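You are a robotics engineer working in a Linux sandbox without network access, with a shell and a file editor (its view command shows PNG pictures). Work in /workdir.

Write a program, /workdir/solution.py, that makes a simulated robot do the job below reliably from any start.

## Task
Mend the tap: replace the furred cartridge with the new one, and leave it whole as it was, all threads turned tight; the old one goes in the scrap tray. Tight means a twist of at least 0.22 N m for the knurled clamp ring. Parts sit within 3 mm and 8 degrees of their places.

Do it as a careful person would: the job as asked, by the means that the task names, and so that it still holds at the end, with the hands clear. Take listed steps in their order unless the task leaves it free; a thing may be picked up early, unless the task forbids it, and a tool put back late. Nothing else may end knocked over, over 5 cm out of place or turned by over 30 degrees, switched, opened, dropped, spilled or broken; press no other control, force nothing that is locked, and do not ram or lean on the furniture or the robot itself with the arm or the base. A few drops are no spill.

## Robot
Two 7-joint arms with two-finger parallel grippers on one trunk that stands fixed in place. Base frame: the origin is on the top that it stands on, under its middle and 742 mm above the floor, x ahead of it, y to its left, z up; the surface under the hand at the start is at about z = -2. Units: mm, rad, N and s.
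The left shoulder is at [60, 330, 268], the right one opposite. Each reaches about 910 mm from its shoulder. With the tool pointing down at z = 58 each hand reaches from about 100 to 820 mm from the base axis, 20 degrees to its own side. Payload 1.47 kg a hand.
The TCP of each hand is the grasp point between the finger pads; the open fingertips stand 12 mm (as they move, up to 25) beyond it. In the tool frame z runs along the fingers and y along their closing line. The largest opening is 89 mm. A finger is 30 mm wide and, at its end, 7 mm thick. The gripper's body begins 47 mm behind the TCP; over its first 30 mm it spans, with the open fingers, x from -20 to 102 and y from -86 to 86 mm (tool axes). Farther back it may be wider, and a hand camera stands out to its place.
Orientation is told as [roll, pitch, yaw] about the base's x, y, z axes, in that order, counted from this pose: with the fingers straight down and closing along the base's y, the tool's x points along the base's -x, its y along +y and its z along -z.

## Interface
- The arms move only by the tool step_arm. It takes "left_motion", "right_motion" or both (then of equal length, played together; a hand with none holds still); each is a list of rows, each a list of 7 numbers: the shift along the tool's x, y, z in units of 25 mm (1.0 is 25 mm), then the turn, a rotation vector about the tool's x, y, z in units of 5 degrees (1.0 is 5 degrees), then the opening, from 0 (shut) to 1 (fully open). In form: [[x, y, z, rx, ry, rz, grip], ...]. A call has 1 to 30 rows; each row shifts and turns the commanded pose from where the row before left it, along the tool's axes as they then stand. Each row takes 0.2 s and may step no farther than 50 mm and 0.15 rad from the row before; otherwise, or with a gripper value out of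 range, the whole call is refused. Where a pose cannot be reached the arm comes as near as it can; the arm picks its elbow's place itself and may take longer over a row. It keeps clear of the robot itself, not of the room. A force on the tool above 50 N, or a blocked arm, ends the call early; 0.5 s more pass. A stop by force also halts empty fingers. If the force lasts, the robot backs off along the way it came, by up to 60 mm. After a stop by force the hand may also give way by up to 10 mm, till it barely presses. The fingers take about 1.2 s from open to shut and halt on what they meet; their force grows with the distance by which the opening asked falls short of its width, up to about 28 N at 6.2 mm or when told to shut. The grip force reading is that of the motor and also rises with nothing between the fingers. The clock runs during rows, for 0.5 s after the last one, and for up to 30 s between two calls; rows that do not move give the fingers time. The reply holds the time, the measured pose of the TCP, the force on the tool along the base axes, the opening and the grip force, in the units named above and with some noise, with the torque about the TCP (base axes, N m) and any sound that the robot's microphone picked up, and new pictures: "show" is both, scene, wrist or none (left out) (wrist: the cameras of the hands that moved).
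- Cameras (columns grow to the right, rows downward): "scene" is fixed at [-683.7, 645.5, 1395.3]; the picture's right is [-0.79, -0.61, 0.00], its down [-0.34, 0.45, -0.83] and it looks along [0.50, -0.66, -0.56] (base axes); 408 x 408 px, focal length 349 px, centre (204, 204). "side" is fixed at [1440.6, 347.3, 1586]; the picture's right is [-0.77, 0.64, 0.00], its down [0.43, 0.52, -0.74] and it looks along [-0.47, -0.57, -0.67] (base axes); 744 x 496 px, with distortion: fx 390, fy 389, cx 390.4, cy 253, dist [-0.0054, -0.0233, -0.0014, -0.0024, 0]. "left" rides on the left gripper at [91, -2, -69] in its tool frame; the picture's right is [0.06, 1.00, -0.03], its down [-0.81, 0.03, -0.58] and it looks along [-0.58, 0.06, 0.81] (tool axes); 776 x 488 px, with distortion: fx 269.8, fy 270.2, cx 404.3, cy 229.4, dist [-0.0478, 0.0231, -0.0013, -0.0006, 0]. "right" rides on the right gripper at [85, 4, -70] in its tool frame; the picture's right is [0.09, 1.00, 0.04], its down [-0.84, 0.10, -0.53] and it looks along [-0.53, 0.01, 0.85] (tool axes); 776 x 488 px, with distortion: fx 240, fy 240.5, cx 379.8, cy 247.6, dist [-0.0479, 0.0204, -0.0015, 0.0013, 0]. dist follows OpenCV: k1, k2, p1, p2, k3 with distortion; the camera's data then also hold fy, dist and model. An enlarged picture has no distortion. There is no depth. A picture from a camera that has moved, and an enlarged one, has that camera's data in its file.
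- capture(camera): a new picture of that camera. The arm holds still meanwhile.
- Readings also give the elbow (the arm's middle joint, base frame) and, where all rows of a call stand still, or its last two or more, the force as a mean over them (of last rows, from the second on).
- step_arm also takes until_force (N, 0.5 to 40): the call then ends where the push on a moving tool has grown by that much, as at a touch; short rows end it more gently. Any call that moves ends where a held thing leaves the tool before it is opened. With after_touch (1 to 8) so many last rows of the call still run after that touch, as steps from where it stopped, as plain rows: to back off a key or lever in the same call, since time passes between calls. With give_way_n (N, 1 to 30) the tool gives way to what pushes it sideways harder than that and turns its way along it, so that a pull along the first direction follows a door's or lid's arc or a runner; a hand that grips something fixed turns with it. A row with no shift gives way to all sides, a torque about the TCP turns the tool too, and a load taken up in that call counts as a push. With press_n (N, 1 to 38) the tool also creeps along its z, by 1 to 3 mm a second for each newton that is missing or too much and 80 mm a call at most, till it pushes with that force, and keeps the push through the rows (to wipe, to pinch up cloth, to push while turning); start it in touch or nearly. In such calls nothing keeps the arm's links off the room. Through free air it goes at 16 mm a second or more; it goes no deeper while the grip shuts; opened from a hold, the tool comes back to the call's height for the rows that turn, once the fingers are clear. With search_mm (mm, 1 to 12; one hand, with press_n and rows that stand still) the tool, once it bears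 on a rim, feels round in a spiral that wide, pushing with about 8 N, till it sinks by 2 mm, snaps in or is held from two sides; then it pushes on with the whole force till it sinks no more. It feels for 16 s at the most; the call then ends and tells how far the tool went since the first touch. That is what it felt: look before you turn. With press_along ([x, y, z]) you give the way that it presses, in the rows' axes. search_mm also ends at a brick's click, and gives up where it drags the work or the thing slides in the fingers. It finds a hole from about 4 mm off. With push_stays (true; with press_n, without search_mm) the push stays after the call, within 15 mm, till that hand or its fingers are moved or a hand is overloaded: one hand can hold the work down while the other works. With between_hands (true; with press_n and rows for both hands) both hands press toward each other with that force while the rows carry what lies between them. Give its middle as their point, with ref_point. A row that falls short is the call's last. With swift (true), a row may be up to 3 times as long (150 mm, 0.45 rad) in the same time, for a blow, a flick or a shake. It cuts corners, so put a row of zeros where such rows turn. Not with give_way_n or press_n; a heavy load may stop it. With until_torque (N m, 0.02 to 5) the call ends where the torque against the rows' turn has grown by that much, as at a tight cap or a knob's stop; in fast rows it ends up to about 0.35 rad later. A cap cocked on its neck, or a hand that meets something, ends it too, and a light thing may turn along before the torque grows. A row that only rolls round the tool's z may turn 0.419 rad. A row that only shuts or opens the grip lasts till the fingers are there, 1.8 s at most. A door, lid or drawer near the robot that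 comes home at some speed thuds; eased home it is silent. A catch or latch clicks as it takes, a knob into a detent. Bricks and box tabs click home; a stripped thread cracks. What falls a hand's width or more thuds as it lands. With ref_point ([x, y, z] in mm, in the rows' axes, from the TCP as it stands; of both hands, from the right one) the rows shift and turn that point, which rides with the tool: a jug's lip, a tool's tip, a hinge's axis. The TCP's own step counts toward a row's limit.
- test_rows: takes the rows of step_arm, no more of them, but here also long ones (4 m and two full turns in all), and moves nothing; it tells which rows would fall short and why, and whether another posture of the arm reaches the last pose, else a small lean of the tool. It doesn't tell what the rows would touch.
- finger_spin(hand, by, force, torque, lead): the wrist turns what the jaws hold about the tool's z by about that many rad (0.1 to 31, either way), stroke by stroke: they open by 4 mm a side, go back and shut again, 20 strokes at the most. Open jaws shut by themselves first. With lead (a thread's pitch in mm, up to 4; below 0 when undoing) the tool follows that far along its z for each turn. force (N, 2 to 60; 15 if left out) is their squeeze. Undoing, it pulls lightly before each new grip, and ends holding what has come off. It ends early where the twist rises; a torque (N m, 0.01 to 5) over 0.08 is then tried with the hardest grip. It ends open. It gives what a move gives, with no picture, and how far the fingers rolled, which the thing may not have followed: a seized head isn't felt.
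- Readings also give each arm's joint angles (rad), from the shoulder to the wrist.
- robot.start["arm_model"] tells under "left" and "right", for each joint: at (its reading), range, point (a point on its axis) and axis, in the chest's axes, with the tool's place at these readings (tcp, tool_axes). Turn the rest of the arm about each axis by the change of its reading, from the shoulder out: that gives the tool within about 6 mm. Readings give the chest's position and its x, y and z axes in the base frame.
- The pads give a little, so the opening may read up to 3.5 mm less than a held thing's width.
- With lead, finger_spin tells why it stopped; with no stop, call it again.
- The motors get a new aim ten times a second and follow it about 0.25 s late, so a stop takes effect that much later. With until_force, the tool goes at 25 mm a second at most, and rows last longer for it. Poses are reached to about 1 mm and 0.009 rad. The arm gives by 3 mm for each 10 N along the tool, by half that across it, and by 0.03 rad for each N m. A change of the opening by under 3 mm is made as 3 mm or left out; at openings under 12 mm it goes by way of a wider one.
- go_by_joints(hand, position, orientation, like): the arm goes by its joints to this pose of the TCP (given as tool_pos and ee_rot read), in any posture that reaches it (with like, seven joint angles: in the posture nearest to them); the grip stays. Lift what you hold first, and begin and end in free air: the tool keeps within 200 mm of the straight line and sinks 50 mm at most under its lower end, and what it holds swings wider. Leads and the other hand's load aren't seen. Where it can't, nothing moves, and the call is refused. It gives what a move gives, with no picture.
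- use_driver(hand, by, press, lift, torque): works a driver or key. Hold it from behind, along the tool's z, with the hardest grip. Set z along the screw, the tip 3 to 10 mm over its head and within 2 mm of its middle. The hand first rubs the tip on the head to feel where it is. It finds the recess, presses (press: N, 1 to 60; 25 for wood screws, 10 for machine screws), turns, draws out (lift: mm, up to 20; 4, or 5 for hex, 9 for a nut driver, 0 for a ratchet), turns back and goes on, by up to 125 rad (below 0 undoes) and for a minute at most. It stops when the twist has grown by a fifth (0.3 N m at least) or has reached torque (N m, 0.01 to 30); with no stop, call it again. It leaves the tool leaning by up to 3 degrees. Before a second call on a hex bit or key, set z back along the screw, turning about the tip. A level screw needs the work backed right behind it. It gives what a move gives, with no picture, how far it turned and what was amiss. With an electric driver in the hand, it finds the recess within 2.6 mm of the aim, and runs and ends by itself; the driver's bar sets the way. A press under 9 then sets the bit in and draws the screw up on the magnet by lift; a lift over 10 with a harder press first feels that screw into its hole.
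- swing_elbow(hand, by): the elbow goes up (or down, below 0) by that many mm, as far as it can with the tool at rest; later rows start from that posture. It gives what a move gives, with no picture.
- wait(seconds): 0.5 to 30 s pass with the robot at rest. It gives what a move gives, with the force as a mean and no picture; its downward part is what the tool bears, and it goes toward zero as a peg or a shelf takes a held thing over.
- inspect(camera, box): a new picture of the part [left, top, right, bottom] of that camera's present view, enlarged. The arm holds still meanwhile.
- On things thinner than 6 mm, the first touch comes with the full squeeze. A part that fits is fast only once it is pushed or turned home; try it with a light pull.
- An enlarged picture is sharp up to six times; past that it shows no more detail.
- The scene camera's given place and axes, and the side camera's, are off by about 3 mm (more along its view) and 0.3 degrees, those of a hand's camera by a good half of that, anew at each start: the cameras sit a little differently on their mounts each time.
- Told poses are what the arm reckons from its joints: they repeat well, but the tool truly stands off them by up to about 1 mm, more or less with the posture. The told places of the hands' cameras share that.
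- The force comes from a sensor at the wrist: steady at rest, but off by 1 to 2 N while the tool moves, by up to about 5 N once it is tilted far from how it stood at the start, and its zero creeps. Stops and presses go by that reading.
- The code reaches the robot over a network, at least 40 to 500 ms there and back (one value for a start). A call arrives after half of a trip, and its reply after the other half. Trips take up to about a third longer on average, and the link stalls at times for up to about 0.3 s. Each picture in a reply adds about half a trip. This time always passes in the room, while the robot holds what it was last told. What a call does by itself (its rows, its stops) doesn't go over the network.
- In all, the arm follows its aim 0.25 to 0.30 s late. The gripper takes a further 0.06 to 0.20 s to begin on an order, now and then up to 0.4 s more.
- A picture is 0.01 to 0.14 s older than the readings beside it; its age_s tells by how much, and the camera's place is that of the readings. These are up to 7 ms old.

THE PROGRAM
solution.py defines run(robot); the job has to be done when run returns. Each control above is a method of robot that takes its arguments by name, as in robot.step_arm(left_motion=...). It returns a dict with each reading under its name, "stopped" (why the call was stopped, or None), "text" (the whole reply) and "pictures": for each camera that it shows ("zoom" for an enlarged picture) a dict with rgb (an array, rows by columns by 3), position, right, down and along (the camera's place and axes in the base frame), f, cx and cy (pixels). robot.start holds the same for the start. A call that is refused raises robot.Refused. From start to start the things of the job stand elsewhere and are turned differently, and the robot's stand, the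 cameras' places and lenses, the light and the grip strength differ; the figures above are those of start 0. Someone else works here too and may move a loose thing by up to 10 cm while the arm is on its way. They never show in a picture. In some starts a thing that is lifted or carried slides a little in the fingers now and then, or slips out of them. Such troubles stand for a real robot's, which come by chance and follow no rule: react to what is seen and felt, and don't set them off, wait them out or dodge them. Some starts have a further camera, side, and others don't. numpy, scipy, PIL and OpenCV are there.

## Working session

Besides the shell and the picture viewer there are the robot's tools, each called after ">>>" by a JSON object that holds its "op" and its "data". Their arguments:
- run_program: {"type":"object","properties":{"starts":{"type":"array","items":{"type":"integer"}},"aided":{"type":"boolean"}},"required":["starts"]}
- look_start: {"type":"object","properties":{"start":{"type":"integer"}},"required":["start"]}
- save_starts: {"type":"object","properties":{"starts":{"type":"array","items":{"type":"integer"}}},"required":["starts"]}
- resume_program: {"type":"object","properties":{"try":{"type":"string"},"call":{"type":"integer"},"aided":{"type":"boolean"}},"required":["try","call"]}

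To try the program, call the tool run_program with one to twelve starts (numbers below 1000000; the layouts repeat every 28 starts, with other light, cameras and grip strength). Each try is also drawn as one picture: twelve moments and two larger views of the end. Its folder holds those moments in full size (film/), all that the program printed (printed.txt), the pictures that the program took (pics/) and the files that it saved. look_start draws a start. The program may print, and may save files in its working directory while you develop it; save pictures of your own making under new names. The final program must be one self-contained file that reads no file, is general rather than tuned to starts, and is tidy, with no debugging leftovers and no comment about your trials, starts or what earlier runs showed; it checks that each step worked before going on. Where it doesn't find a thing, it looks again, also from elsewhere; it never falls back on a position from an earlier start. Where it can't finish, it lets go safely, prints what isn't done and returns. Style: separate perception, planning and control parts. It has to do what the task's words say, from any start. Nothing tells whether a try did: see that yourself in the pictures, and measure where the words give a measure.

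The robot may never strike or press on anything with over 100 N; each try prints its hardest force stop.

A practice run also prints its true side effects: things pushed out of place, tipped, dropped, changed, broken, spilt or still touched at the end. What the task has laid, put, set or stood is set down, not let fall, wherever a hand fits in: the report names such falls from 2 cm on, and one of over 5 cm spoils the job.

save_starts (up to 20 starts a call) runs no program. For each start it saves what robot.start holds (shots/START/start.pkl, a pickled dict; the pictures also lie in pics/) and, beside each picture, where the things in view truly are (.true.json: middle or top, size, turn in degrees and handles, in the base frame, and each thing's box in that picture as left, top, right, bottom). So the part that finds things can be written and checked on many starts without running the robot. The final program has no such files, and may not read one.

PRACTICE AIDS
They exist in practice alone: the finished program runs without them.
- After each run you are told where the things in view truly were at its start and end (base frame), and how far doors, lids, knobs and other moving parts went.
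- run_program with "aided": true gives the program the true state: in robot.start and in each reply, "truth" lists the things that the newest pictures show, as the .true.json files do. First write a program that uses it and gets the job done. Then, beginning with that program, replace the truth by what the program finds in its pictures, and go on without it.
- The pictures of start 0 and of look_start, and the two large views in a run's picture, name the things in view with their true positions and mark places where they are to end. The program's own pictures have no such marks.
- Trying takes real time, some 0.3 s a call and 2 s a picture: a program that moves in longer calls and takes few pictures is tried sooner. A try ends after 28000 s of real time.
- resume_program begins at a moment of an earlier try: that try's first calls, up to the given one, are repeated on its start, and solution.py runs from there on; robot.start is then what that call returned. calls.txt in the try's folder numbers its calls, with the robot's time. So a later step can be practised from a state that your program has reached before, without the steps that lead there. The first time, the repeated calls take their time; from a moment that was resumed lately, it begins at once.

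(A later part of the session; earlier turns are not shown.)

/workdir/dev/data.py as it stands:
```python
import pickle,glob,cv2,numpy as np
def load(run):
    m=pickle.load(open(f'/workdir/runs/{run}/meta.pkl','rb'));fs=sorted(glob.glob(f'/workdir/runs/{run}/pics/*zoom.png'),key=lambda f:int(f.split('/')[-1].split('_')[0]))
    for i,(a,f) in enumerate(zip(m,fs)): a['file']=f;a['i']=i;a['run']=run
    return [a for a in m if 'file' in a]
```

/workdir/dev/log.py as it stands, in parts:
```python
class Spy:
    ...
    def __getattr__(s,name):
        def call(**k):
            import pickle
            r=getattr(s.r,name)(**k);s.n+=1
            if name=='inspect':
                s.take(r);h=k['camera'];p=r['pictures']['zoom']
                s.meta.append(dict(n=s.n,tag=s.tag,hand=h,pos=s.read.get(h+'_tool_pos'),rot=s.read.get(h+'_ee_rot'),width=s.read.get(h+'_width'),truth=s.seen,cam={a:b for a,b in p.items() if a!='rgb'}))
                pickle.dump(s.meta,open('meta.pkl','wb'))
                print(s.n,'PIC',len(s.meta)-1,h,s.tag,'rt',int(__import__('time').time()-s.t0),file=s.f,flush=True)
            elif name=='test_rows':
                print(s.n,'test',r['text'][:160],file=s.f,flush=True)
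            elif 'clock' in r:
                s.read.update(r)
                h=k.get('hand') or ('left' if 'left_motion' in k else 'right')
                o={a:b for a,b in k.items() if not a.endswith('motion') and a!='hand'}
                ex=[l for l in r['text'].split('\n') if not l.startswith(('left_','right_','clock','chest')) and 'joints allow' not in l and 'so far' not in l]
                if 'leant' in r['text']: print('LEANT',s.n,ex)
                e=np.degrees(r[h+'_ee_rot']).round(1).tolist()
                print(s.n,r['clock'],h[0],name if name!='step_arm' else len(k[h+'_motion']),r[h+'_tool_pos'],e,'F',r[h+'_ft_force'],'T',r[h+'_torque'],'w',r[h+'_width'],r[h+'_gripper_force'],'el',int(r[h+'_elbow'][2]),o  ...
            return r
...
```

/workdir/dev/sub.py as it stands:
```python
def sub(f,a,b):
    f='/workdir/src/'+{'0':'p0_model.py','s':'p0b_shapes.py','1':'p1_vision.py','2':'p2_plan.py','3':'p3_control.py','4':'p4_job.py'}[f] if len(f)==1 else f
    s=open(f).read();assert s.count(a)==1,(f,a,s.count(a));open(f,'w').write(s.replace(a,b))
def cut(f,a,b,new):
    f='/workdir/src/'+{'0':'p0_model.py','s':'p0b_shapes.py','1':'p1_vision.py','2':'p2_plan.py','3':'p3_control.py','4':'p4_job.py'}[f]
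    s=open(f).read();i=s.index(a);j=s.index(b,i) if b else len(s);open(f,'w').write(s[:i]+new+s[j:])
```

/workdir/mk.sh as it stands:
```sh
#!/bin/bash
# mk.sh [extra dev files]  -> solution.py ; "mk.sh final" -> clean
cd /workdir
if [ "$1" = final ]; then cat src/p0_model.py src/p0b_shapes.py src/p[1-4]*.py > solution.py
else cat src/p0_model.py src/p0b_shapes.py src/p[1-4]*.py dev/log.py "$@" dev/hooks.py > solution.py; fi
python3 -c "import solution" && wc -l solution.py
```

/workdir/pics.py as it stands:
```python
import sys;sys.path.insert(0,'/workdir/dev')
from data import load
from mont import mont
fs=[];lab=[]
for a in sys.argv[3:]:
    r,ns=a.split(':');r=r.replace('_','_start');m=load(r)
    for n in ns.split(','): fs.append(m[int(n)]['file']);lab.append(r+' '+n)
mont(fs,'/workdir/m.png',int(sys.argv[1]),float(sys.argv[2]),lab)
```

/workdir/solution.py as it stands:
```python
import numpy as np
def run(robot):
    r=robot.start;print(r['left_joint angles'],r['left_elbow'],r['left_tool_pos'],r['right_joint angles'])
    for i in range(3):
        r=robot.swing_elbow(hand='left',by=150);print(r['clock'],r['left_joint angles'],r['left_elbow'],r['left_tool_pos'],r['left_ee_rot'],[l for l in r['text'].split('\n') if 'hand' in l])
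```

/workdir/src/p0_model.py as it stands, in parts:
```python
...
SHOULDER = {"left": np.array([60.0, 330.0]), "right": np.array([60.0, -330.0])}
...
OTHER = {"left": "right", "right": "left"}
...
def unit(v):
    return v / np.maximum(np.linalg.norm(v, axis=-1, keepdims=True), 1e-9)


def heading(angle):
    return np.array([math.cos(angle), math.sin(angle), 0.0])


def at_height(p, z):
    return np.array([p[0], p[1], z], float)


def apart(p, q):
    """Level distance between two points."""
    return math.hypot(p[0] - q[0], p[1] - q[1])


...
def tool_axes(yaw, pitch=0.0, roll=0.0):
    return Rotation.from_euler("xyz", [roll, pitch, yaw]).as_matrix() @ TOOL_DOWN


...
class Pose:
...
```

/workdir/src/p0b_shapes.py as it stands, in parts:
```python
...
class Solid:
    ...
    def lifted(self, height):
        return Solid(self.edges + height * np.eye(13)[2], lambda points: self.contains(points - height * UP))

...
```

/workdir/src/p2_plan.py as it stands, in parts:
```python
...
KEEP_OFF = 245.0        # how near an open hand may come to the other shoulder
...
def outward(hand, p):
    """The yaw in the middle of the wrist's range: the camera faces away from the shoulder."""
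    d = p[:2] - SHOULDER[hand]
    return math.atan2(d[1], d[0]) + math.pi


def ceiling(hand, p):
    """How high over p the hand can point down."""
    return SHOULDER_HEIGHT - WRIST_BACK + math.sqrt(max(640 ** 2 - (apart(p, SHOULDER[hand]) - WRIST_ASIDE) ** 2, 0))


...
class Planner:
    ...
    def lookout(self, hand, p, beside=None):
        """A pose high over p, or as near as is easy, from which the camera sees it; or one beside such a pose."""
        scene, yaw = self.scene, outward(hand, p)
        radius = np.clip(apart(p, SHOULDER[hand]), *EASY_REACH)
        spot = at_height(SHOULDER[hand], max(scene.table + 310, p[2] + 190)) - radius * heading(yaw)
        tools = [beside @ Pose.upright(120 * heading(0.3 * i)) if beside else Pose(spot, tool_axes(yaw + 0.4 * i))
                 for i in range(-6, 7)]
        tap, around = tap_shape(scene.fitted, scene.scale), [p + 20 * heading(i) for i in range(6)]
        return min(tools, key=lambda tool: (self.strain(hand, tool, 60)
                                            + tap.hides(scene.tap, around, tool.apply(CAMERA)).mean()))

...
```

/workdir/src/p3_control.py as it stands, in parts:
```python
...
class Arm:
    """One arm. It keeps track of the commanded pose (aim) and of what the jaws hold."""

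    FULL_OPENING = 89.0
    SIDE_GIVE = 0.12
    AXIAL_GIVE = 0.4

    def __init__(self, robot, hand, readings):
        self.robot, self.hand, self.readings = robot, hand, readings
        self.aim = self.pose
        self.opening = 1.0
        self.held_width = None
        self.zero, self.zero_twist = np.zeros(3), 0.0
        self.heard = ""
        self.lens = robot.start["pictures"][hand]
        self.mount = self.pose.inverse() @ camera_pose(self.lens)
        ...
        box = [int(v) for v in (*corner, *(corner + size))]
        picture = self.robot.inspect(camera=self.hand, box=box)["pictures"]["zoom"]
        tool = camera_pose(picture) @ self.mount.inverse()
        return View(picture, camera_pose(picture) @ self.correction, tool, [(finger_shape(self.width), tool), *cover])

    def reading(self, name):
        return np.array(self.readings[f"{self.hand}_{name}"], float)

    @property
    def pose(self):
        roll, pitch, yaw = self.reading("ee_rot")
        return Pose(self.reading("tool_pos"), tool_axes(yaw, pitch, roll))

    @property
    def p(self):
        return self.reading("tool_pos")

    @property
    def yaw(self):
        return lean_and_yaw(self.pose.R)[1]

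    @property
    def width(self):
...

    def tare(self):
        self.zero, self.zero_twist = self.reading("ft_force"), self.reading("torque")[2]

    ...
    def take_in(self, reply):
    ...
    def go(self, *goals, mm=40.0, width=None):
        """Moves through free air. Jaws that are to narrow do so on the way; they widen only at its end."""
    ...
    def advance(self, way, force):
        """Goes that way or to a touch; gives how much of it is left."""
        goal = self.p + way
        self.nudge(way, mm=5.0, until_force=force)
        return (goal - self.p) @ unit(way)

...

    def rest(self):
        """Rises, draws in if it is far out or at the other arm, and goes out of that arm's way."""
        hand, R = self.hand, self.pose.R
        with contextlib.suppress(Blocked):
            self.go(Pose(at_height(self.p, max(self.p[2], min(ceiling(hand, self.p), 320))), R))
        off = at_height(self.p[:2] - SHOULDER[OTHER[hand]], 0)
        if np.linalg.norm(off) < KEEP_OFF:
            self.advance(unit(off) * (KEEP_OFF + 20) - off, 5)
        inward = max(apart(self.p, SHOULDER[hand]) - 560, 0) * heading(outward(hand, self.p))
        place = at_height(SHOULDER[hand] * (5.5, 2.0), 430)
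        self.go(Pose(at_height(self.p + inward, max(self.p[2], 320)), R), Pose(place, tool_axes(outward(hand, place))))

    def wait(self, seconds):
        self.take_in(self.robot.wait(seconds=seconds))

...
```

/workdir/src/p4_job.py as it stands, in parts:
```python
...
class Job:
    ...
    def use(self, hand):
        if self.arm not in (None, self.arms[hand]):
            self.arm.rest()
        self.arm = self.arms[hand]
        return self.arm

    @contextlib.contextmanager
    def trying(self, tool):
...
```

```bash
cd /workdir; python3 - <<'EOF'
exec(open('/workdir/dev/sub.py').read())
cut('3','    def rest(self)','    def wait(','''    def gather(self):
        """Rises, draws in if it is far out or at the other arm, and unwinds its joints before its shoulder."""
        hand, R = self.hand, self.pose.R
        with contextlib.suppress(Blocked):
            self.go(Pose(at_height(self.p, max(self.p[2], min(ceiling(hand, self.p), 330))), R))
        off = at_height(self.p[:2] - SHOULDER[OTHER[hand]], 0)
        if np.linalg.norm(off) < KEEP_OFF:
            self.advance(unit(off) * (KEEP_OFF + 20) - off, 5)
        inward = max(apart(self.p, SHOULDER[hand]) - 560, 0) * heading(outward(hand, self.p))
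        place = at_height(SHOULDER[hand] + (340, 0), 430)
        self.go(Pose(at_height(self.p + inward, max(self.p[2], 330)), R), Pose(place, tool_axes(math.pi)))
        if self.wound:
            self.take_in(self.robot.go_by_joints(hand=hand, position=place.tolist(), orientation=[0, 0, math.pi],
                                                 like=self.EASY_POSTURE))

    def rest(self):
        """Goes out of the other arm's way."""
        self.gather()
        place = at_height(SHOULDER[self.hand] * (5.5, 2.0), 430)
        self.go(Pose(place, tool_axes(outward(self.hand, place))))

''')
sub('3','    AXIAL_GIVE = 0.4\n','    AXIAL_GIVE = 0.4\n    EASY_POSTURE = [0, -0.4, 0, 1.4, 0, 1.8, 0]\n')
sub('3','''    def tare(self):''','''    @property
    def wound(self):
        """Whether the shoulder has turned far from the hand's side, and the upper arm back against it."""
        shoulder, _, upper_arm = self.reading("joint angles")[:3] * (1 if self.hand == "right" else -1)
        return max(abs(shoulder + math.pi - outward(self.hand, self.p)), abs(upper_arm)) > 1.2

    def tare(self):''')
sub('4','''        arm = self.arm
        load = self.hold''','''        arm = self.arm
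        if arm.wound and apart(arm.p, goal.p) > 130:
            arm.gather()
        load = self.hold''')
sub('2','scene, yaw = self.scene, outward(hand, p)','scene, yaw = self.scene, math.pi + np.clip(outward(hand, p) - math.pi, -1.6, 1.6)')
sub('/workdir/dev/log.py',"int(r[h+'_elbow'][2]),","int(r[h+'_elbow'][2]),'j%.1f,%.1f,%.1f'%tuple(r[h+'_joint angles'][:3]),")
EOF
cat > dev/x1.py <<'EOF'
def run(robot):
    R=dict(robot.start);robot.start['pictures']=robot.capture(camera='left')['pictures']
    a=Arm(robot,'left',R);a.opening=0.0;a.held_width=a.width
    g=robot.go_by_joints
    class P:
        Refused=robot.Refused
        def __getattr__(s,n):
            def f(**k):
                r=getattr(robot,n)(**k);print(n,r['clock'],r['left_joint angles'],r['left_elbow'],r['left_tool_pos'],r['left_ee_rot'],r['left_width'],r['stopped'],[l for l in r['text'].split('\n') if not l.startswith(('left_','right_','clock','chest'))]);return r
            return f
    a.robot=P();print(a.wound);p=a.pose;a.gather();print(a.wound);a.go(p.lifted(50));print(a.wound)
EOF
./mk.sh final; cat dev/x1.py >> solution.py; python3 pics.py 2 0.9 028_280:43,44,18,19
```

```text
1832 solution.py
```

>>> {"op": "resume_program", "data": {"try": "028_start289", "call": 251}}

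```text
start 289: the program ran to its end; ended at 503 s after 5 calls; force stops 0; side effects: tp cartridge is still touched; picture: runs/030_start289/film.png
truly, at the start (base frame, mm): mixer tap middle [393.0, -197.0, 83.0], turned -87.0 degrees; new cartridge middle [224.0, 92.0, 43.0], turned -7.0 degrees; tap dome middle [389.0, -126.0, 172.0], turned -87.0 degrees; tap lever middle [391.0, -168.0, 208.0], turned -87.0 degrees; scrap tray top [231.0, 290.0, -1.0], turned -84.0 degrees
truly, at the end (base frame, mm): mixer tap middle [392.0, -197.0, 83.0], turned -87.0 degrees; new cartridge middle [363.0, -74.0, 289.0], turned -87.0 degrees; knurled clamp ring middle [405.0, 226.0, 3.0], turned -168.0 degrees; tap dome middle [411.0, 74.0, 10.0], turned -65.0 degrees; tap lever middle [145.0, -97.0, 13.0], turned -135.0 degrees; furred cartridge middle [239.0, 270.0, 35.0], turned -56.0 degrees; scrap tray top [231.0, 290.0, -1.0], turned -84.0 degrees; tap leaflet middle [651.0, -146.0, 128.0], turned -79.0 degrees; cartridge stand middle [225.0, 94.0, 5.0], turned -81.0 degrees
True
step_arm 490.1 [2.873, -0.674, -1.47, 1.593, -0.675, 1.618, -1.353] [246.0, 327.0, 499.9] [367.2, -72.8, 329.9] [0.0, -0.005, 0.395] 24.6 None ["left joints allow a turn about the tool's z of: [1.92, -4.712]"]
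step_arm 495.4 [1.306, -0.716, -0.757, 1.815, -0.485, 1.855, 0.538] [52.1, 496.9, 514.0] [401.3, 330.1, 429.2] [0.003, -0.002, 3.14] 24.6 None ["left joints allow a turn about the tool's z of: [4.363, -2.967]"]
go_by_joints 497.8 [0.002, -0.4, -0.002, 1.85, 0.002, 1.695, 0.002] [-6.1, 330.0, 558.2] [400.5, 329.6, 429.9] [0.002, -0.002, -3.14] 24.6 None []
False
step_arm 502.8 [0.627, 0.087, 0.316, 1.686, -0.037, 1.365, -1.799] [111.0, 273.0, 556.1] [364.9, -73.2, 317.4] [-0.003, -0.01, 0.392] 24.6 None ["left joints allow a turn about the tool's z of: [1.222, -4.887]"]
False
```

View /workdir/m.png

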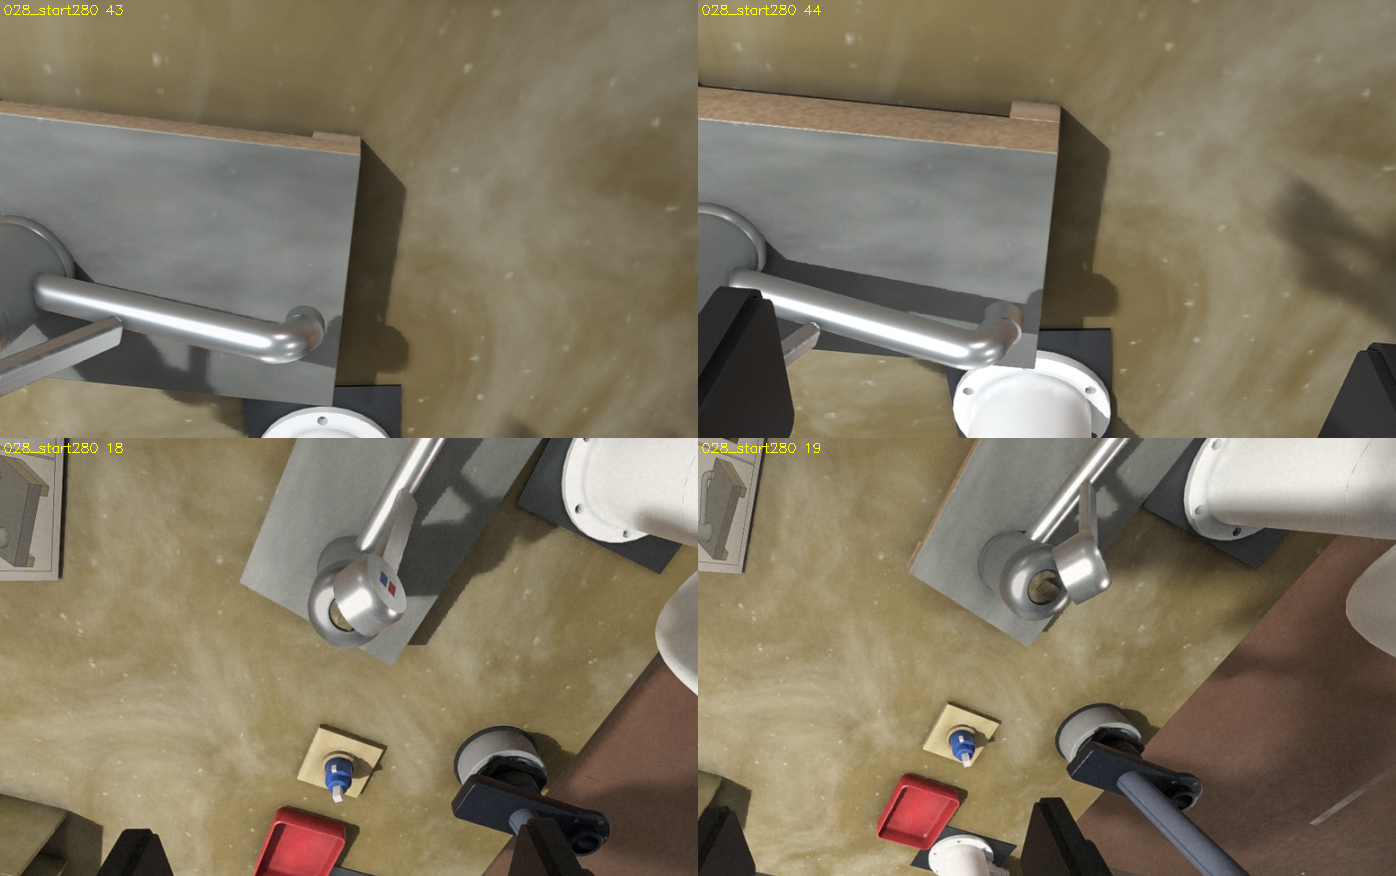

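```bash
cd /workdir && ls && wc -l src/* && cat mk.sh && cat src/p4_job.py
```

```text
dev
lg.sh
lst.py
m.png
mk.sh
mont.py
pics
pics.py
pr.sh
runs
shots
solution.py
src
src_v1
src_v2
src_v3
start0
v
   97 src/p0_model.py
  185 src/p0b_shapes.py
  343 src/p1_vision.py
  338 src/p2_plan.py
  282 src/p3_control.py
  587 src/p4_job.py
 1832 total
#!/bin/bash
# mk.sh [extra dev files]  -> solution.py ; "mk.sh final" -> clean
cd /workdir
if [ "$1" = final ]; then cat src/p0_model.py src/p0b_shapes.py src/p[1-4]*.py > solution.py
else cat src/p0_model.py src/p0b_shapes.py src/p[1-4]*.py dev/log.py "$@" dev/hooks.py > solution.py; fi
python3 -c "import solution" && wc -l solution.py


# ======================================================================================
# The job
# ======================================================================================

TIGHT = 0.4         # the twist that the ring is given
THREAD_RISE = 0.4   # mm for each rad
SURVEYS = (((330, 420, 0.2), (440, 250, 0.3), (330, 80, 0.2)),
           ((250, 600, 0.2), (480, 450, 0.4), (500, 100, 0.4)))


class Job:
    def __init__(self, robot):
        readings = dict(robot.start)
        self.robot = robot
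        self.arms = {hand: Arm(robot, hand, readings) for hand in SHOULDER}
        self.arm = None         # the arm at work; the other one rests
        self.fitter = None      # the hand that works on the tap
        self.scene = None
        self.held = None        # the part in the hand
        self.hold = None        # its pose in the tool's axes

    def steps(self):
        return [("find the tap, the tray and the new cartridge", self.survey),
                ("measure the tap", self.measure_tap),
                *((f"take the {part.name} off", partial(self.take_off, part)) for part in (LEVER, DOME, RING)),
                ("put the furred cartridge in the scrap tray", self.scrap),
                *((f"fit the {part.name}", partial(self.put_on, part)) for part in (NEW, RING, DOME, LEVER))]

    def attempt(self, step, tries=8):
        if self.scene:
            self.scene.refused.clear()
        for left in reversed(range(tries)):
            try:
                return step()
            except (Trouble, self.robot.Refused) as trouble:
                if not left or isinstance(trouble, Lost):
                    raise
                print(f"Trying again: {trouble}")
                with contextlib.suppress(Trouble, self.robot.Refused):
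                    self.let_go()
                    if isinstance(trouble, Blocked) and self.arm:
                        self.arm.rest()

    def let_go(self):
        """Frees the hand after a step that went wrong: what it holds stays on the tap or is set down."""
        if self.arm is None or self.scene is None:
            return
        with contextlib.suppress(Trouble, self.robot.Refused):
            if self.held and self.arm.held_width and self.held not in self.scene.fitted:
                self.park()
        if self.held and self.held not in self.scene.fitted:
            if apart(self.arm.p, self.scene.tap.p) < 40:
                self.scene.fitted.append(self.held)
            else:
                self.lose(self.held)
            with contextlib.suppress(Trouble):
                if self.arm.held_width:
                    self.arm.lower(self.scene.table, 4)
        self.release()

    def lose(self, part):
        """Notes that a part lies somewhere under the hand, any way up."""
        self.scene.loose[part] = Pose.upright(at_height(self.arm.p, self.scene.table))
        self.scene.astray.add(part)

    # ---- getting about

    def use(self, hand):
        if self.arm not in (None, self.arms[hand]):
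            self.arm.rest()
        self.arm = self.arms[hand]
        return self.arm

    @contextlib.contextmanager
    def trying(self, tool):
        """Notes a pose if things go wrong on the way to it or there, so that another one is chosen next."""
        try:
            yield
        except Trouble as trouble:
            if not isinstance(trouble, Dropped):
                self.scene.refused.append((self.arm.hand, tool))
            raise

    def travel(self, goal, then=None, width=None):
        """Goes over all things to the goal, provided that the arm gets there and on to the next pose."""
        arm = self.arm
        if arm.wound and apart(arm.p, goal.p) > 130:
            arm.gather()
        load = self.hold.apply(self.scene.shape(self.held).points[::10]) if self.held else np.empty((0, 3))
        way = Planner(self.scene).route(arm.hand, arm.pose, goal, load)
        with self.trying(then or goal):
            if not arm.reaches(way + [then or goal]):
                raise Unreachable("the arm does not reach a pose")
            arm.go(*way, mm=30.0 if self.held else 45.0, width=width)
            if arm.p[2] > goal.p[2] + 3 and arm.lower(goal.p[2], 5.0, mm=5.0):
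                raise Trouble("the hand met something on its way down")

    def over_tap(self, height, yaw):
        return Pose(self.scene.tap.apply(height * self.scene.scale * UP), tool_axes(yaw))

    def sweep(self):
        return Planner(self.scene).sweep(self.fitter)[1:]

    # ---- looking

    def survey(self):
        """Looks over the table with both hands' cameras."""
        def stations(hand, places):
            return [Pose(np.array([x, math.copysign(y, SHOULDER[hand][1]), 520]), tool_axes(math.pi, pitch))
                    for x, y, pitch in places]

        for arm in sorted(self.arms.values(), key=lambda arm: -abs(arm.p[1])):
            arm.go(stations(arm.hand, SURVEYS[0])[0], width=Arm.FULL_OPENING)
            arm.raise_elbow()
        views, parts = [], [OLD, RING, DOME, LEVER]
        for places in SURVEYS:
            for hand in SHOULDER:
                arm = self.use(hand)
                for station in stations(hand, places):
                    arm.go(station)
                    views.append(arm.look(station.apply((-70, 0, 430)), 325))
            top = table_top(views, 0.0)
            tap, tray, new = find_tap(views, top, parts), find_tray(views, top, 0), find_new_cartridge(views, top, 0)
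            if tap and tray and new is not None:
                table = tap.pose.p[2]
                loose = {NEW: Pose.upright(at_height(new, table + STAND_SEAT * tap.scale))}
                self.scene = Scene(table_top(views, table), tap.pose, tap.scale, tray.lifted(table), new, parts, loose)
                return
        raise Trouble("not all things were seen")

    def measure_tap(self):
        """Measures the tap and the camera's mount together, from views all round the tap and a touch on it."""
        scene = self.scene
        self.fitter = Planner(scene, NEW).fitter()
        arm, top = self.use(self.fitter), LEVER.seat + LEVER.top
        self.travel(self.over_tap(top + 150, np.mean(self.sweep())), width=Arm.FULL_OPENING)
        self.see_tap(depth=4.0)
        low, high = self.sweep()
        views, poses = [], []
        for yaw, height in zip(np.linspace(low, high, 3).repeat(2), (150, 60, 60, 150, 150, 60)):
            arm.go(self.over_tap(top + height, yaw))
            arm.wait(0.5)
            views.append(self.see_tap(depth=4.0))
            poses.append(scene.tap)
        if max(apart(a.p, b.p) for a, b in zip(poses, poses[1:])) > 12:
            raise Trouble("the tap moved while it was measured")
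        touched = self.press_top(LEVER, 3.0)
        correction, tap = calibrate(tap_shape(scene.fitted, scene.scale), views, poses, top * scene.scale, touched)
        arm.correction = arm.correction @ correction
        scene.tap, scene.scale = tap.pose, tap.scale

    def look(self, point, radius):
        cover = [(self.scene.shape(self.held), self.arm.pose @ self.hold)] if self.held else []
        return self.arm.look(point, radius, cover)

    def see_tap(self, depth=0.15, unsure=None):
        """Brings the tap's pose up to date from where the hand is; gives the view."""
        scene = self.scene
        shape = tap_shape(scene.fitted, scene.scale, unsure)
        for radius, reach, turns in ((65, 10, 0 if self.held else 1), (250, 130, 10), (65, 15, 2)):
            view = self.look(scene.tap.apply(NECK_TOP * scene.scale * UP), radius)
            guesses = [Pose.upright(scene.tap.p, scene.tap.yaw + 0.04 * i) for i in range(-turns, turns + 1)]
            found = search(shape, guesses, view, reach, (4, 4, depth, 0.002, 0.002, 0.05 * (turns > 0)))
            if found.score > 0.4:
                scene.tap = found.pose if depth > 1 else Pose(at_height(found.pose.p, scene.table), found.pose.R)
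                if reach < 20:
                    return view
        raise Trouble("the tap is not where it stood")

    def see_on_tap(self, part):
        """The pose of a part that should be the top one on the tap, or None."""
        scene, view = self.scene, self.see_tap(unsure=part)
        view.cover.append((tap_shape(scene.fitted[:-1], scene.scale), scene.tap))
        doubt = (0.5, 0.5, 2, 0, 0, 0.03 * part.keyed)
        found = best_of(fit(scene.shape(part), scene.seat(part).lifted(lift), [view], doubt)
                        for lift in np.arange(0, part.entry, 4))
        return found.pose if found.score > 0.4 else None

    def see_held(self):
        """Brings the pose of the part in the hand up to date."""
        shape = self.scene.shape(self.held)
        view = self.arm.look((self.arm.pose @ self.hold).apply(self.held.top / 2 * UP), 50)
        pose, axes, keyed = view.tool @ self.hold, view.tool.R, self.held.keyed
        found = fit(shape, pose, [view], (1, 0.2, 0.2, 0.002, 0.004, 0.03 * keyed), axes, spread=1.0)
        guesses = [view.tool @ Pose(z * UP, turn((0, pitch, 0))) @ self.hold
                   for z in (-4, 0, 4, 8) for pitch in np.arange(-4, 5) * 0.12]
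        slid = search(shape, guesses, view, 12, (3, 1, 3, 0.01, 0.1, 0.1 * keyed), axes)
        found = slid if slid.score > found.score + 0.04 else found
        if found.score < 0.4:
            raise Trouble(f"the {self.held.name} is not seen in the hand")
        self.hold = view.tool.inverse() @ found.pose

    def look_down(self, p, radius, beside=None):
        """A view of p from high up."""
        if not 130 < apart(p, SHOULDER[self.arm.hand]) < 630 or apart(p, SHOULDER[OTHER[self.arm.hand]]) < KEEP_OFF:
            self.use(min(SHOULDER, key=lambda hand: apart(p, SHOULDER[hand])))
        for _ in range(3):
            with contextlib.suppress(Unreachable):
                self.travel(Planner(self.scene).lookout(self.arm.hand, p, beside), width=Arm.FULL_OPENING)
                return self.look(p, radius)
            self.arm.rest()
        raise Unreachable("the hand can't look at a place")

    def see_loose(self, part):
        """Looks for a part where it was last, turned any way about the upright."""
        shape, pose = self.scene.shape(part), self.scene.loose[part]
        view = self.look_down(pose.apply(shape.points.mean(axis=0)), 90)
        turns = np.arange(72) * math.pi / 36 if part.keyed else [0]
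        guesses = [Pose(pose.p, turn(yaw * UP) @ pose.R) for yaw in turns]
        found = search(shape, guesses, view, 20, (4, 4, 2, 0.02, 0.02, 0.1 * part.keyed), count=12)
        return found.pose if found.score > part.seen else None

    def see_fallen(self, part, *spots):
        """Looks from two places for a part that rests any way up near one of the spots, one over the other."""
        look = partial(self.look_down, spots[0] + 15 * UP, 115 if part is LEVER else 75)
        views = [look(), look(self.arm.pose)]
        for view in views:
            view.cover += self.scene.bodies(part)
        found = best_of(search_any_way_up(part, self.scene.scale, spot, views, 30, 8) for spot in spots)
        return found.pose if found.score > part.seen else None

    def hints(self, part, centre):
        """Spots round a centre where a wide view shows something like the part, the likeliest first."""
        scene, planner = self.scene, Planner(self.scene, part)
        view = self.look_down(at_height(centre, scene.table), 220)
        view.cover += scene.bodies(part)
        hints = []
        for spot in planner.resting_spots(centre):
            found = search_any_way_up(part, scene.scale, spot, [view], 45, 2)
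            hints.append((found.score, at_height(found.pose.apply(part.top / 3 * UP), spot[2])))
        view.cover += scene.holders()
        for found in patches([view], scene.top, scene.table + 12, oddness, (36, 36), 12):
            hints.append((0.3 + 2.8 * found.score, at_height(found.pose.p, scene.table)))
        hints.sort(key=lambda hint: -hint[0])
        return [spot for score, spot in hints if score > 0.47 and planner.border[cells(spot)] > 30][:8]

    def hunt(self, part):
        """Searches for a part, outward from where it was last: on the table, on the plate and on the tap."""
        scene, checked = self.scene, []
        levels = (0, STAND_SEAT * scene.scale) if part is NEW else (0,)
        for centre in Planner(scene, part).search_points(scene.loose[part].p):
            piles = []
            with contextlib.suppress(Unreachable):
                piles = [[spot + z * UP for z in levels] for spot in self.hints(part, centre)]
            piles.insert(1, [scene.seat(part).p + z * UP for z in (20, 8, 32)])
            for spots in piles:
                if all(np.linalg.norm(spots[0] - other) > 20 for other in checked):
                    checked.append(spots[0])
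                    with contextlib.suppress(Unreachable):
                        if pose := self.see_fallen(part, *spots):
                            return pose
        raise Lost(f"the {part.name} was not found")

    def find(self, part):
        scene = self.scene
        pose = None if part in scene.astray else self.see_loose(part)
        scene.loose[part] = pose or self.hunt(part)
        scene.astray.discard(part)
        return scene.loose[part]

    def see_tray(self, view):
        """Brings the tray's pose up to date; gives how far it has moved."""
        before, tray = self.scene.tray, find_tray([view], self.scene.top, self.scene.table)
        if not tray:
            raise Trouble("the tray is not where it stood")
        self.scene.tray = tray
        return apart(before.p, tray.p)

    # ---- taking and setting down

    def close_on(self, part, pose, grasp):
        """From just before a part, goes on round it and grips it."""
        arm, tool = self.arm, pose @ grasp.tool
        way = unit(tool.p - (tool.backed if tool.p[2] > 300 else tool.raised)(1).p)
        with self.trying(tool):
            arm.settle(Pose(tool.p - (tool.p - arm.p) @ way * way, tool.R))
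            if arm.advance((tool.p - arm.p) @ way * way, 7) > 4:
                raise Trouble(f"the fingers met something over the {part.name}")
            taken = arm.pose.inverse() @ pose
            if not arm.grip(grasp.width):
                raise Trouble(f"the jaws did not get the {part.name}")
        self.held, self.hold = part, Pose(taken.p - (0, taken.apply(grasp.tool.p)[1], 0), grasp.tool.R.T)
        arm.bear(0)

    def pick(self, part, grasp):
        """Takes up a loose part."""
        scene, arm = self.scene, self.use(grasp.hand)
        pose, shape = scene.loose[part], scene.shape(part)
        self.travel((pose @ grasp.tool).raised(55), pose @ grasp.tool, grasp.width + grasp.room)
        for shift in (10, 2):
            arm.wait(0.5)
            view = self.look(pose.apply(part.top / 2 * UP), 55)
            view.cover += scene.bodies(part)
            found = search(shape, [pose], view, 10, (4, 4, 3, 0.005, 0.005, 0.03 * part.keyed), pose.R)
            if found.score < 0.4 or apart(found.pose.p, pose.p) > shift:
                raise Trouble(f"the {part.name} has moved")
            pose = found.pose if found.pose.tilt > 0.06 else Pose.upright(found.pose.p, found.pose.yaw)
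        self.close_on(part, pose, grasp)
        del scene.loose[part]
        arm.nudge(20 * UP, mm=6.0)

    def hand_over(self):
        """Passes a part that is held from below to the other hand, which takes it from its top."""
        part, giver = self.held, self.arm
        give, grasp = Planner(self.scene).meeting(part, self.hold, giver.hand)
        self.travel(give)
        self.see_held()
        pose, hold = giver.pose @ self.hold, self.hold
        self.arm, self.held, idle = self.arms[grasp.hand], None, giver
        try:
            self.travel((pose @ grasp.tool).backed(170), pose @ grasp.tool, grasp.width + JAW_ROOM)
            self.arm.go((pose @ grasp.tool).backed(50), mm=20.0)
            self.close_on(part, pose, grasp)
        except Trouble:
            self.arm, self.held, self.hold, idle = giver, part, hold, self.arm
            raise
        finally:
            idle.release()
            idle.rest()

    def fetch(self, part, hands, places, pitches):
        """Takes a loose part so that one of the hands can bring it to one of the places.

        If it lies badly for that, it is first stood on a free place of the table.
        """
        for bearable in (1.2, 1.2, 1.8, 2.5, 2.5):
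            pose = self.find(part)
            planner = Planner(self.scene, part)
            grasp = planner.grasps(part, pose, hands, places, pitches)[0]
            if grasp.strain < bearable and pose.tilt < 0.5:
                return self.pick(part, grasp)
            grasp = planner.any_grasp(part, pose)
            if grasp.strain > FORBIDDEN:
                raise Lost(f"no hand gets at the {part.name}")
            self.pick(part, grasp)
            if from_below(part, grasp.tool):
                self.hand_over()
            self.park(min(hands, key=lambda hand: planner.grasps(part, places[0], [hand])[0].strain))
        raise Trouble(f"the {part.name} could not be stood up")

    def release(self):
        self.held = None
        self.arm.release()

    def set_down(self, place):
        part, arm = self.held, self.arm
        self.see_held()
        tool = place @ self.hold.inverse()
        arm.go(tool.lifted(20), mm=15.0)
        if not arm.lower(tool.p[2] - 20, 3.5, mm=2.5):
            raise Trouble(f"the {part.name} found nothing to stand on")
        if arm.p[2] > tool.p[2] + 10:
            raise Trouble(f"something is in the way under the {part.name}")
        self.scene.loose[part] = Pose.upright(at_height(place.p, self.scene.floor(place.p)), place.yaw)
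        if place.tilt > 0.1:
            self.scene.astray.add(part)
        self.release()

    def park(self, next_hand=None):
        """Stands the held part on a free place of the table."""
        arm = self.arm
        place = Planner(self.scene).parking_place(self.held, self.hold, arm.hand, arm.p, next_hand or self.fitter)
        self.travel((place @ self.hold.inverse()).lifted(35), place @ self.hold.inverse())
        self.set_down(place)

    # ---- taking the tap apart

    def draw_off(self, part):
        """Takes the top part off the tap and keeps it in the hand; False if it is not on the tap."""
        scene, arm = self.scene, self.use(self.fitter)
        grasp = Planner(scene).grasps(part, scene.seat(part), [self.fitter], pitches=[0])[0]
        if part is RING:
            grasp.tool = scene.grasp(part, self.sweep()[0] - scene.tap.yaw)
        tool = scene.seat(part) @ grasp.tool
        self.travel(tool.lifted(70), tool, grasp.width + JAW_ROOM)
        pose = self.see_on_tap(part)
        if apart(tool.p, scene.tap.p) > 8:
            raise Trouble("the tap has moved")
        if not pose:
            scene.fitted.remove(part)
            self.lose(part)
            return False
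        self.close_on(part, pose, grasp)
        if part is RING:
            self.unscrew()
        else:
            self.pull()
        scene.fitted.remove(part)
        arm.nudge(max(scene.summit + 13 - (arm.pose @ self.hold).p[2], 0) * UP, mm=6.0)
        return True

    def pull(self):
        """Pulls the held part free. The tap is light: if it starts to come along, a brisk tug does it."""
        arm, seated = self.arm, self.arm.p[2]
        if self.held in (OLD, NEW):
            for _ in range(25):
                if arm.bear(3.0) > -2.5 and arm.p[2] > seated + 24:
                    return
                if arm.p[2] > seated + 40:
                    break
        else:
            for _ in range(14):
                arm.bear(1.5)
                if arm.p[2] > seated + 3:
                    break
            for preload in (3.0, 4.5, None):
                if arm.force[2] > -6:
                    return
                if preload:
                    arm.nudge((seated + preload - arm.aim.p[2]) * UP, mm=2.0)
                    arm.nudge(18 * UP, mm=25.0)
        arm.nudge((seated - arm.aim.p[2]) * UP, mm=2.0)
        raise Trouble(f"the {self.held.name} did not come off")

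    def new_grip_on_ring(self, axis, yaw):
        arm, width = self.arm, RING.width * self.scene.scale
        arm.set_jaws(width + 11)
        tool = Pose(axis, tool_axes(yaw))
        arm.go(tool)
        arm.settle(tool)
        if not arm.grip(width):
            raise Trouble("the jaws lost the ring")
        arm.bear(0)

    def unscrew(self):
        """Turns the ring anticlockwise, stroke by stroke, till a light pull lifts it."""
        arm, (low, high) = self.arm, self.sweep()
        for _ in range(math.ceil(36 / (high - low))):
            start = arm.p
            arm.nudge(THREAD_RISE * (high - low) * UP, (high - low) * UP, give_way_n=3)
            arm.aim, end = arm.pose, arm.p
            if all(arm.bear(2.0) > -2.5 for _ in range(3)):
                self.hold = self.scene.grasp(RING).inverse()
                return
            arm.nudge(end - arm.aim.p)
            self.new_grip_on_ring(at_height((start + end) / 2, end[2]), low)
        raise Trouble("the ring did not come off")

    def take_off(self, part):
        if part in self.scene.fitted and self.draw_off(part):
            self.park()
        self.find(part)

    def scrap(self):
        """Draws the furred cartridge and stands it in the tray, by way of the table if the other hand has to."""
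        scene = self.scene

        def tray_place():
            return Planner(scene).tray_place(self.hold, self.arm.hand)

        if OLD in scene.fitted and self.draw_off(OLD) and tray_place()[0] > 1:
            self.park(Planner(scene).grasps(OLD, scene.tray, SHOULDER)[0].hand)
        if not self.held:
            if self.in_tray():
                return
            self.fetch(OLD, SHOULDER, Planner(scene).tray_places(), PITCHES)
        for _ in range(4):
            place = tray_place()[1]
            self.travel((place @ self.hold.inverse()).lifted(110), place @ self.hold.inverse())
            if self.see_tray(self.look(scene.tray.p, 200)) < 10:
                break
        self.set_down(place)
        if not self.in_tray():
            raise Trouble("the furred cartridge is not in the tray")

    def in_tray(self):
        middle = self.find(OLD).apply(OLD.top / 3 * UP)
        if apart(middle, self.scene.tray.p) < 180:
            self.see_tray(self.look_down(self.scene.tray.p, 250))
        return within(self.scene.tray, np.subtract(TRAY_SIZE, 30), middle)

    # ---- putting it together

    def put_on(self, part):
        scene = self.scene
        if part in scene.fitted:
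            self.take_off(part)
        seat = scene.seat(part)
        places = [seat @ Pose.upright(0 * UP, yaw) for yaw in (range(6) if part is RING else [0])]
        self.fetch(part, [self.fitter], places, [0.0])
        seated = self.enter(part)
        scene.fitted.append(part)
        if part is RING:
            self.screw_on()
        else:
            self.push_on(seated)
        self.release()
        self.see_tap(unsure=part)
        gap = self.press_top(part, 4.0 if part is RING else 39.0) - scene.seat(part).p[2] - part.top * scene.scale
        if abs(gap) > (2.0 if "snap" in self.arm.heard or part in (NEW, RING) else 0.7):
            raise Trouble(f"the {part.name} stands {gap:.1f} mm off its seat")
        pose = self.see_on_tap(part)
        if not pose or part.keyed and abs(wrap(pose.yaw - scene.tap.yaw)) > math.radians(6):
            raise Trouble(f"the {part.name} does not sit straight")

    def enter(self, part):
        """Brings the held part over the tap and lowers it till it bears; gives the TCP's height when seated."""
        scene, arm, wound_back = self.scene, self.arm, self.sweep()[1]

        def target():
            seat = scene.seat(part)
            if part is RING:
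                seat = seat @ Pose.upright(0 * UP, wound_back - lean_and_yaw((seat @ self.hold.inverse()).R)[1])
            return seat @ self.hold.inverse()

        clear = scene.summit + 6 - scene.seat(part).p[2]
        planner = Planner(scene)
        beside = [target().lifted(clear + 30) @ Pose.upright((0, side, 0)) for side in (-55, 55)]
        self.travel(min(beside, key=lambda tool: planner.strain(arm.hand, tool.lifted(60), part.width)), target())
        arm.wait(0.5)
        self.see_held()
        self.see_tap()
        slide = scene.grasp(part).inverse().p - self.hold.p
        if np.linalg.norm(lean_and_yaw(target().R)[0]) > 0.2 or abs(slide[2]) > 6:
            raise Trouble(f"the {part.name} has slid in the fingers")
        arm.go(target().lifted(clear + 20), target().lifted(clear), mm=15.0)
        arm.settle(target().lifted(clear), within=0.35)
        seated = target().p[2]
        entered = seated + part.entry * scene.scale
        arm.lower(seated, 3.5)
        if arm.p[2] > entered:
            arm.push(8, entered)
        if arm.p[2] > entered:
            arm.feel_for_hole()
        if arm.p[2] > entered:
            raise Trouble(f"the {part.name} did not go on")
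        return seated

    def push_on(self, seated):
        """Pushes the held part down; the cartridge is turned to and fro if its lug misses the notch."""
        arm = self.arm
        arm.push(27 if self.held is NEW else 12, seated - 1.5)
        for angle in (0.06, -0.12, 0.18, -0.24) if self.held is NEW else ():
            if arm.p[2] > seated + 2.5:
                arm.nudge(spin=angle * UP)
                arm.push(27, seated - 1.5)
        arm.relax()

    def screw_on(self):
        """Turns the ring clockwise under a light push, stroke by stroke, till it is tight."""
        arm, (low, high) = self.arm, self.sweep()
        axis = self.scene.seat(RING).p
        for _ in range(math.ceil(42 / (high - low))):
            start = arm.p
            stopped = arm.nudge(spin=(low - high) * UP, pivot=axis, until_torque=0.15, press_n=4, give_way_n=3)
            arm.aim, end = arm.pose, arm.p
            if stopped and arm.tighten(TIGHT):
                return
            self.new_grip_on_ring(at_height((start + end) / 2, end[2]), high)
            axis = None
        raise Trouble("the ring did not get tight")

    def press_top(self, part, force):
        """Presses on a part on the tap with the fingertips; gives the height of its top."""
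        arm, width = self.arm, part.astride * self.scene.scale
        tool = self.over_tap(part.seat + part.top, arm.yaw).lifted(fingertip(width))
        arm.go(Pose(at_height(tool.p, max(arm.p[2], tool.p[2] + 35)), tool.R))
        arm.set_jaws(width)
        arm.go(tool.lifted(15), mm=10.0)
        arm.settle(tool.lifted(15))
        arm.lower(tool.p[2] - 10, 3.0, mm=2.0)
        arm.push(force, tool.p[2] - 10)
        top, felt = arm.p[2] - fingertip(arm.width), arm.force[2] > 2 or "snap" in arm.heard
        arm.go(tool.lifted(8), tool.lifted(55), mm=20.0)
        if not felt:
            raise Trouble(f"the {part.name} was not felt")
        return top


def run(robot):
    job = Job(robot)
    steps = job.steps()
    try:
        while steps:
            job.attempt(steps[0][1])
            del steps[0]
    except (Trouble, robot.Refused) as trouble:
        print(f"Stopped: {trouble}. Not done: " + "; ".join(name for name, _ in steps) + ".")
        with contextlib.suppress(Trouble, robot.Refused):
            job.let_go()
    else:
        print("The tap is mended.")
    with contextlib.suppress(Trouble, robot.Refused):
        if job.arm:
            job.arm.rest()
```

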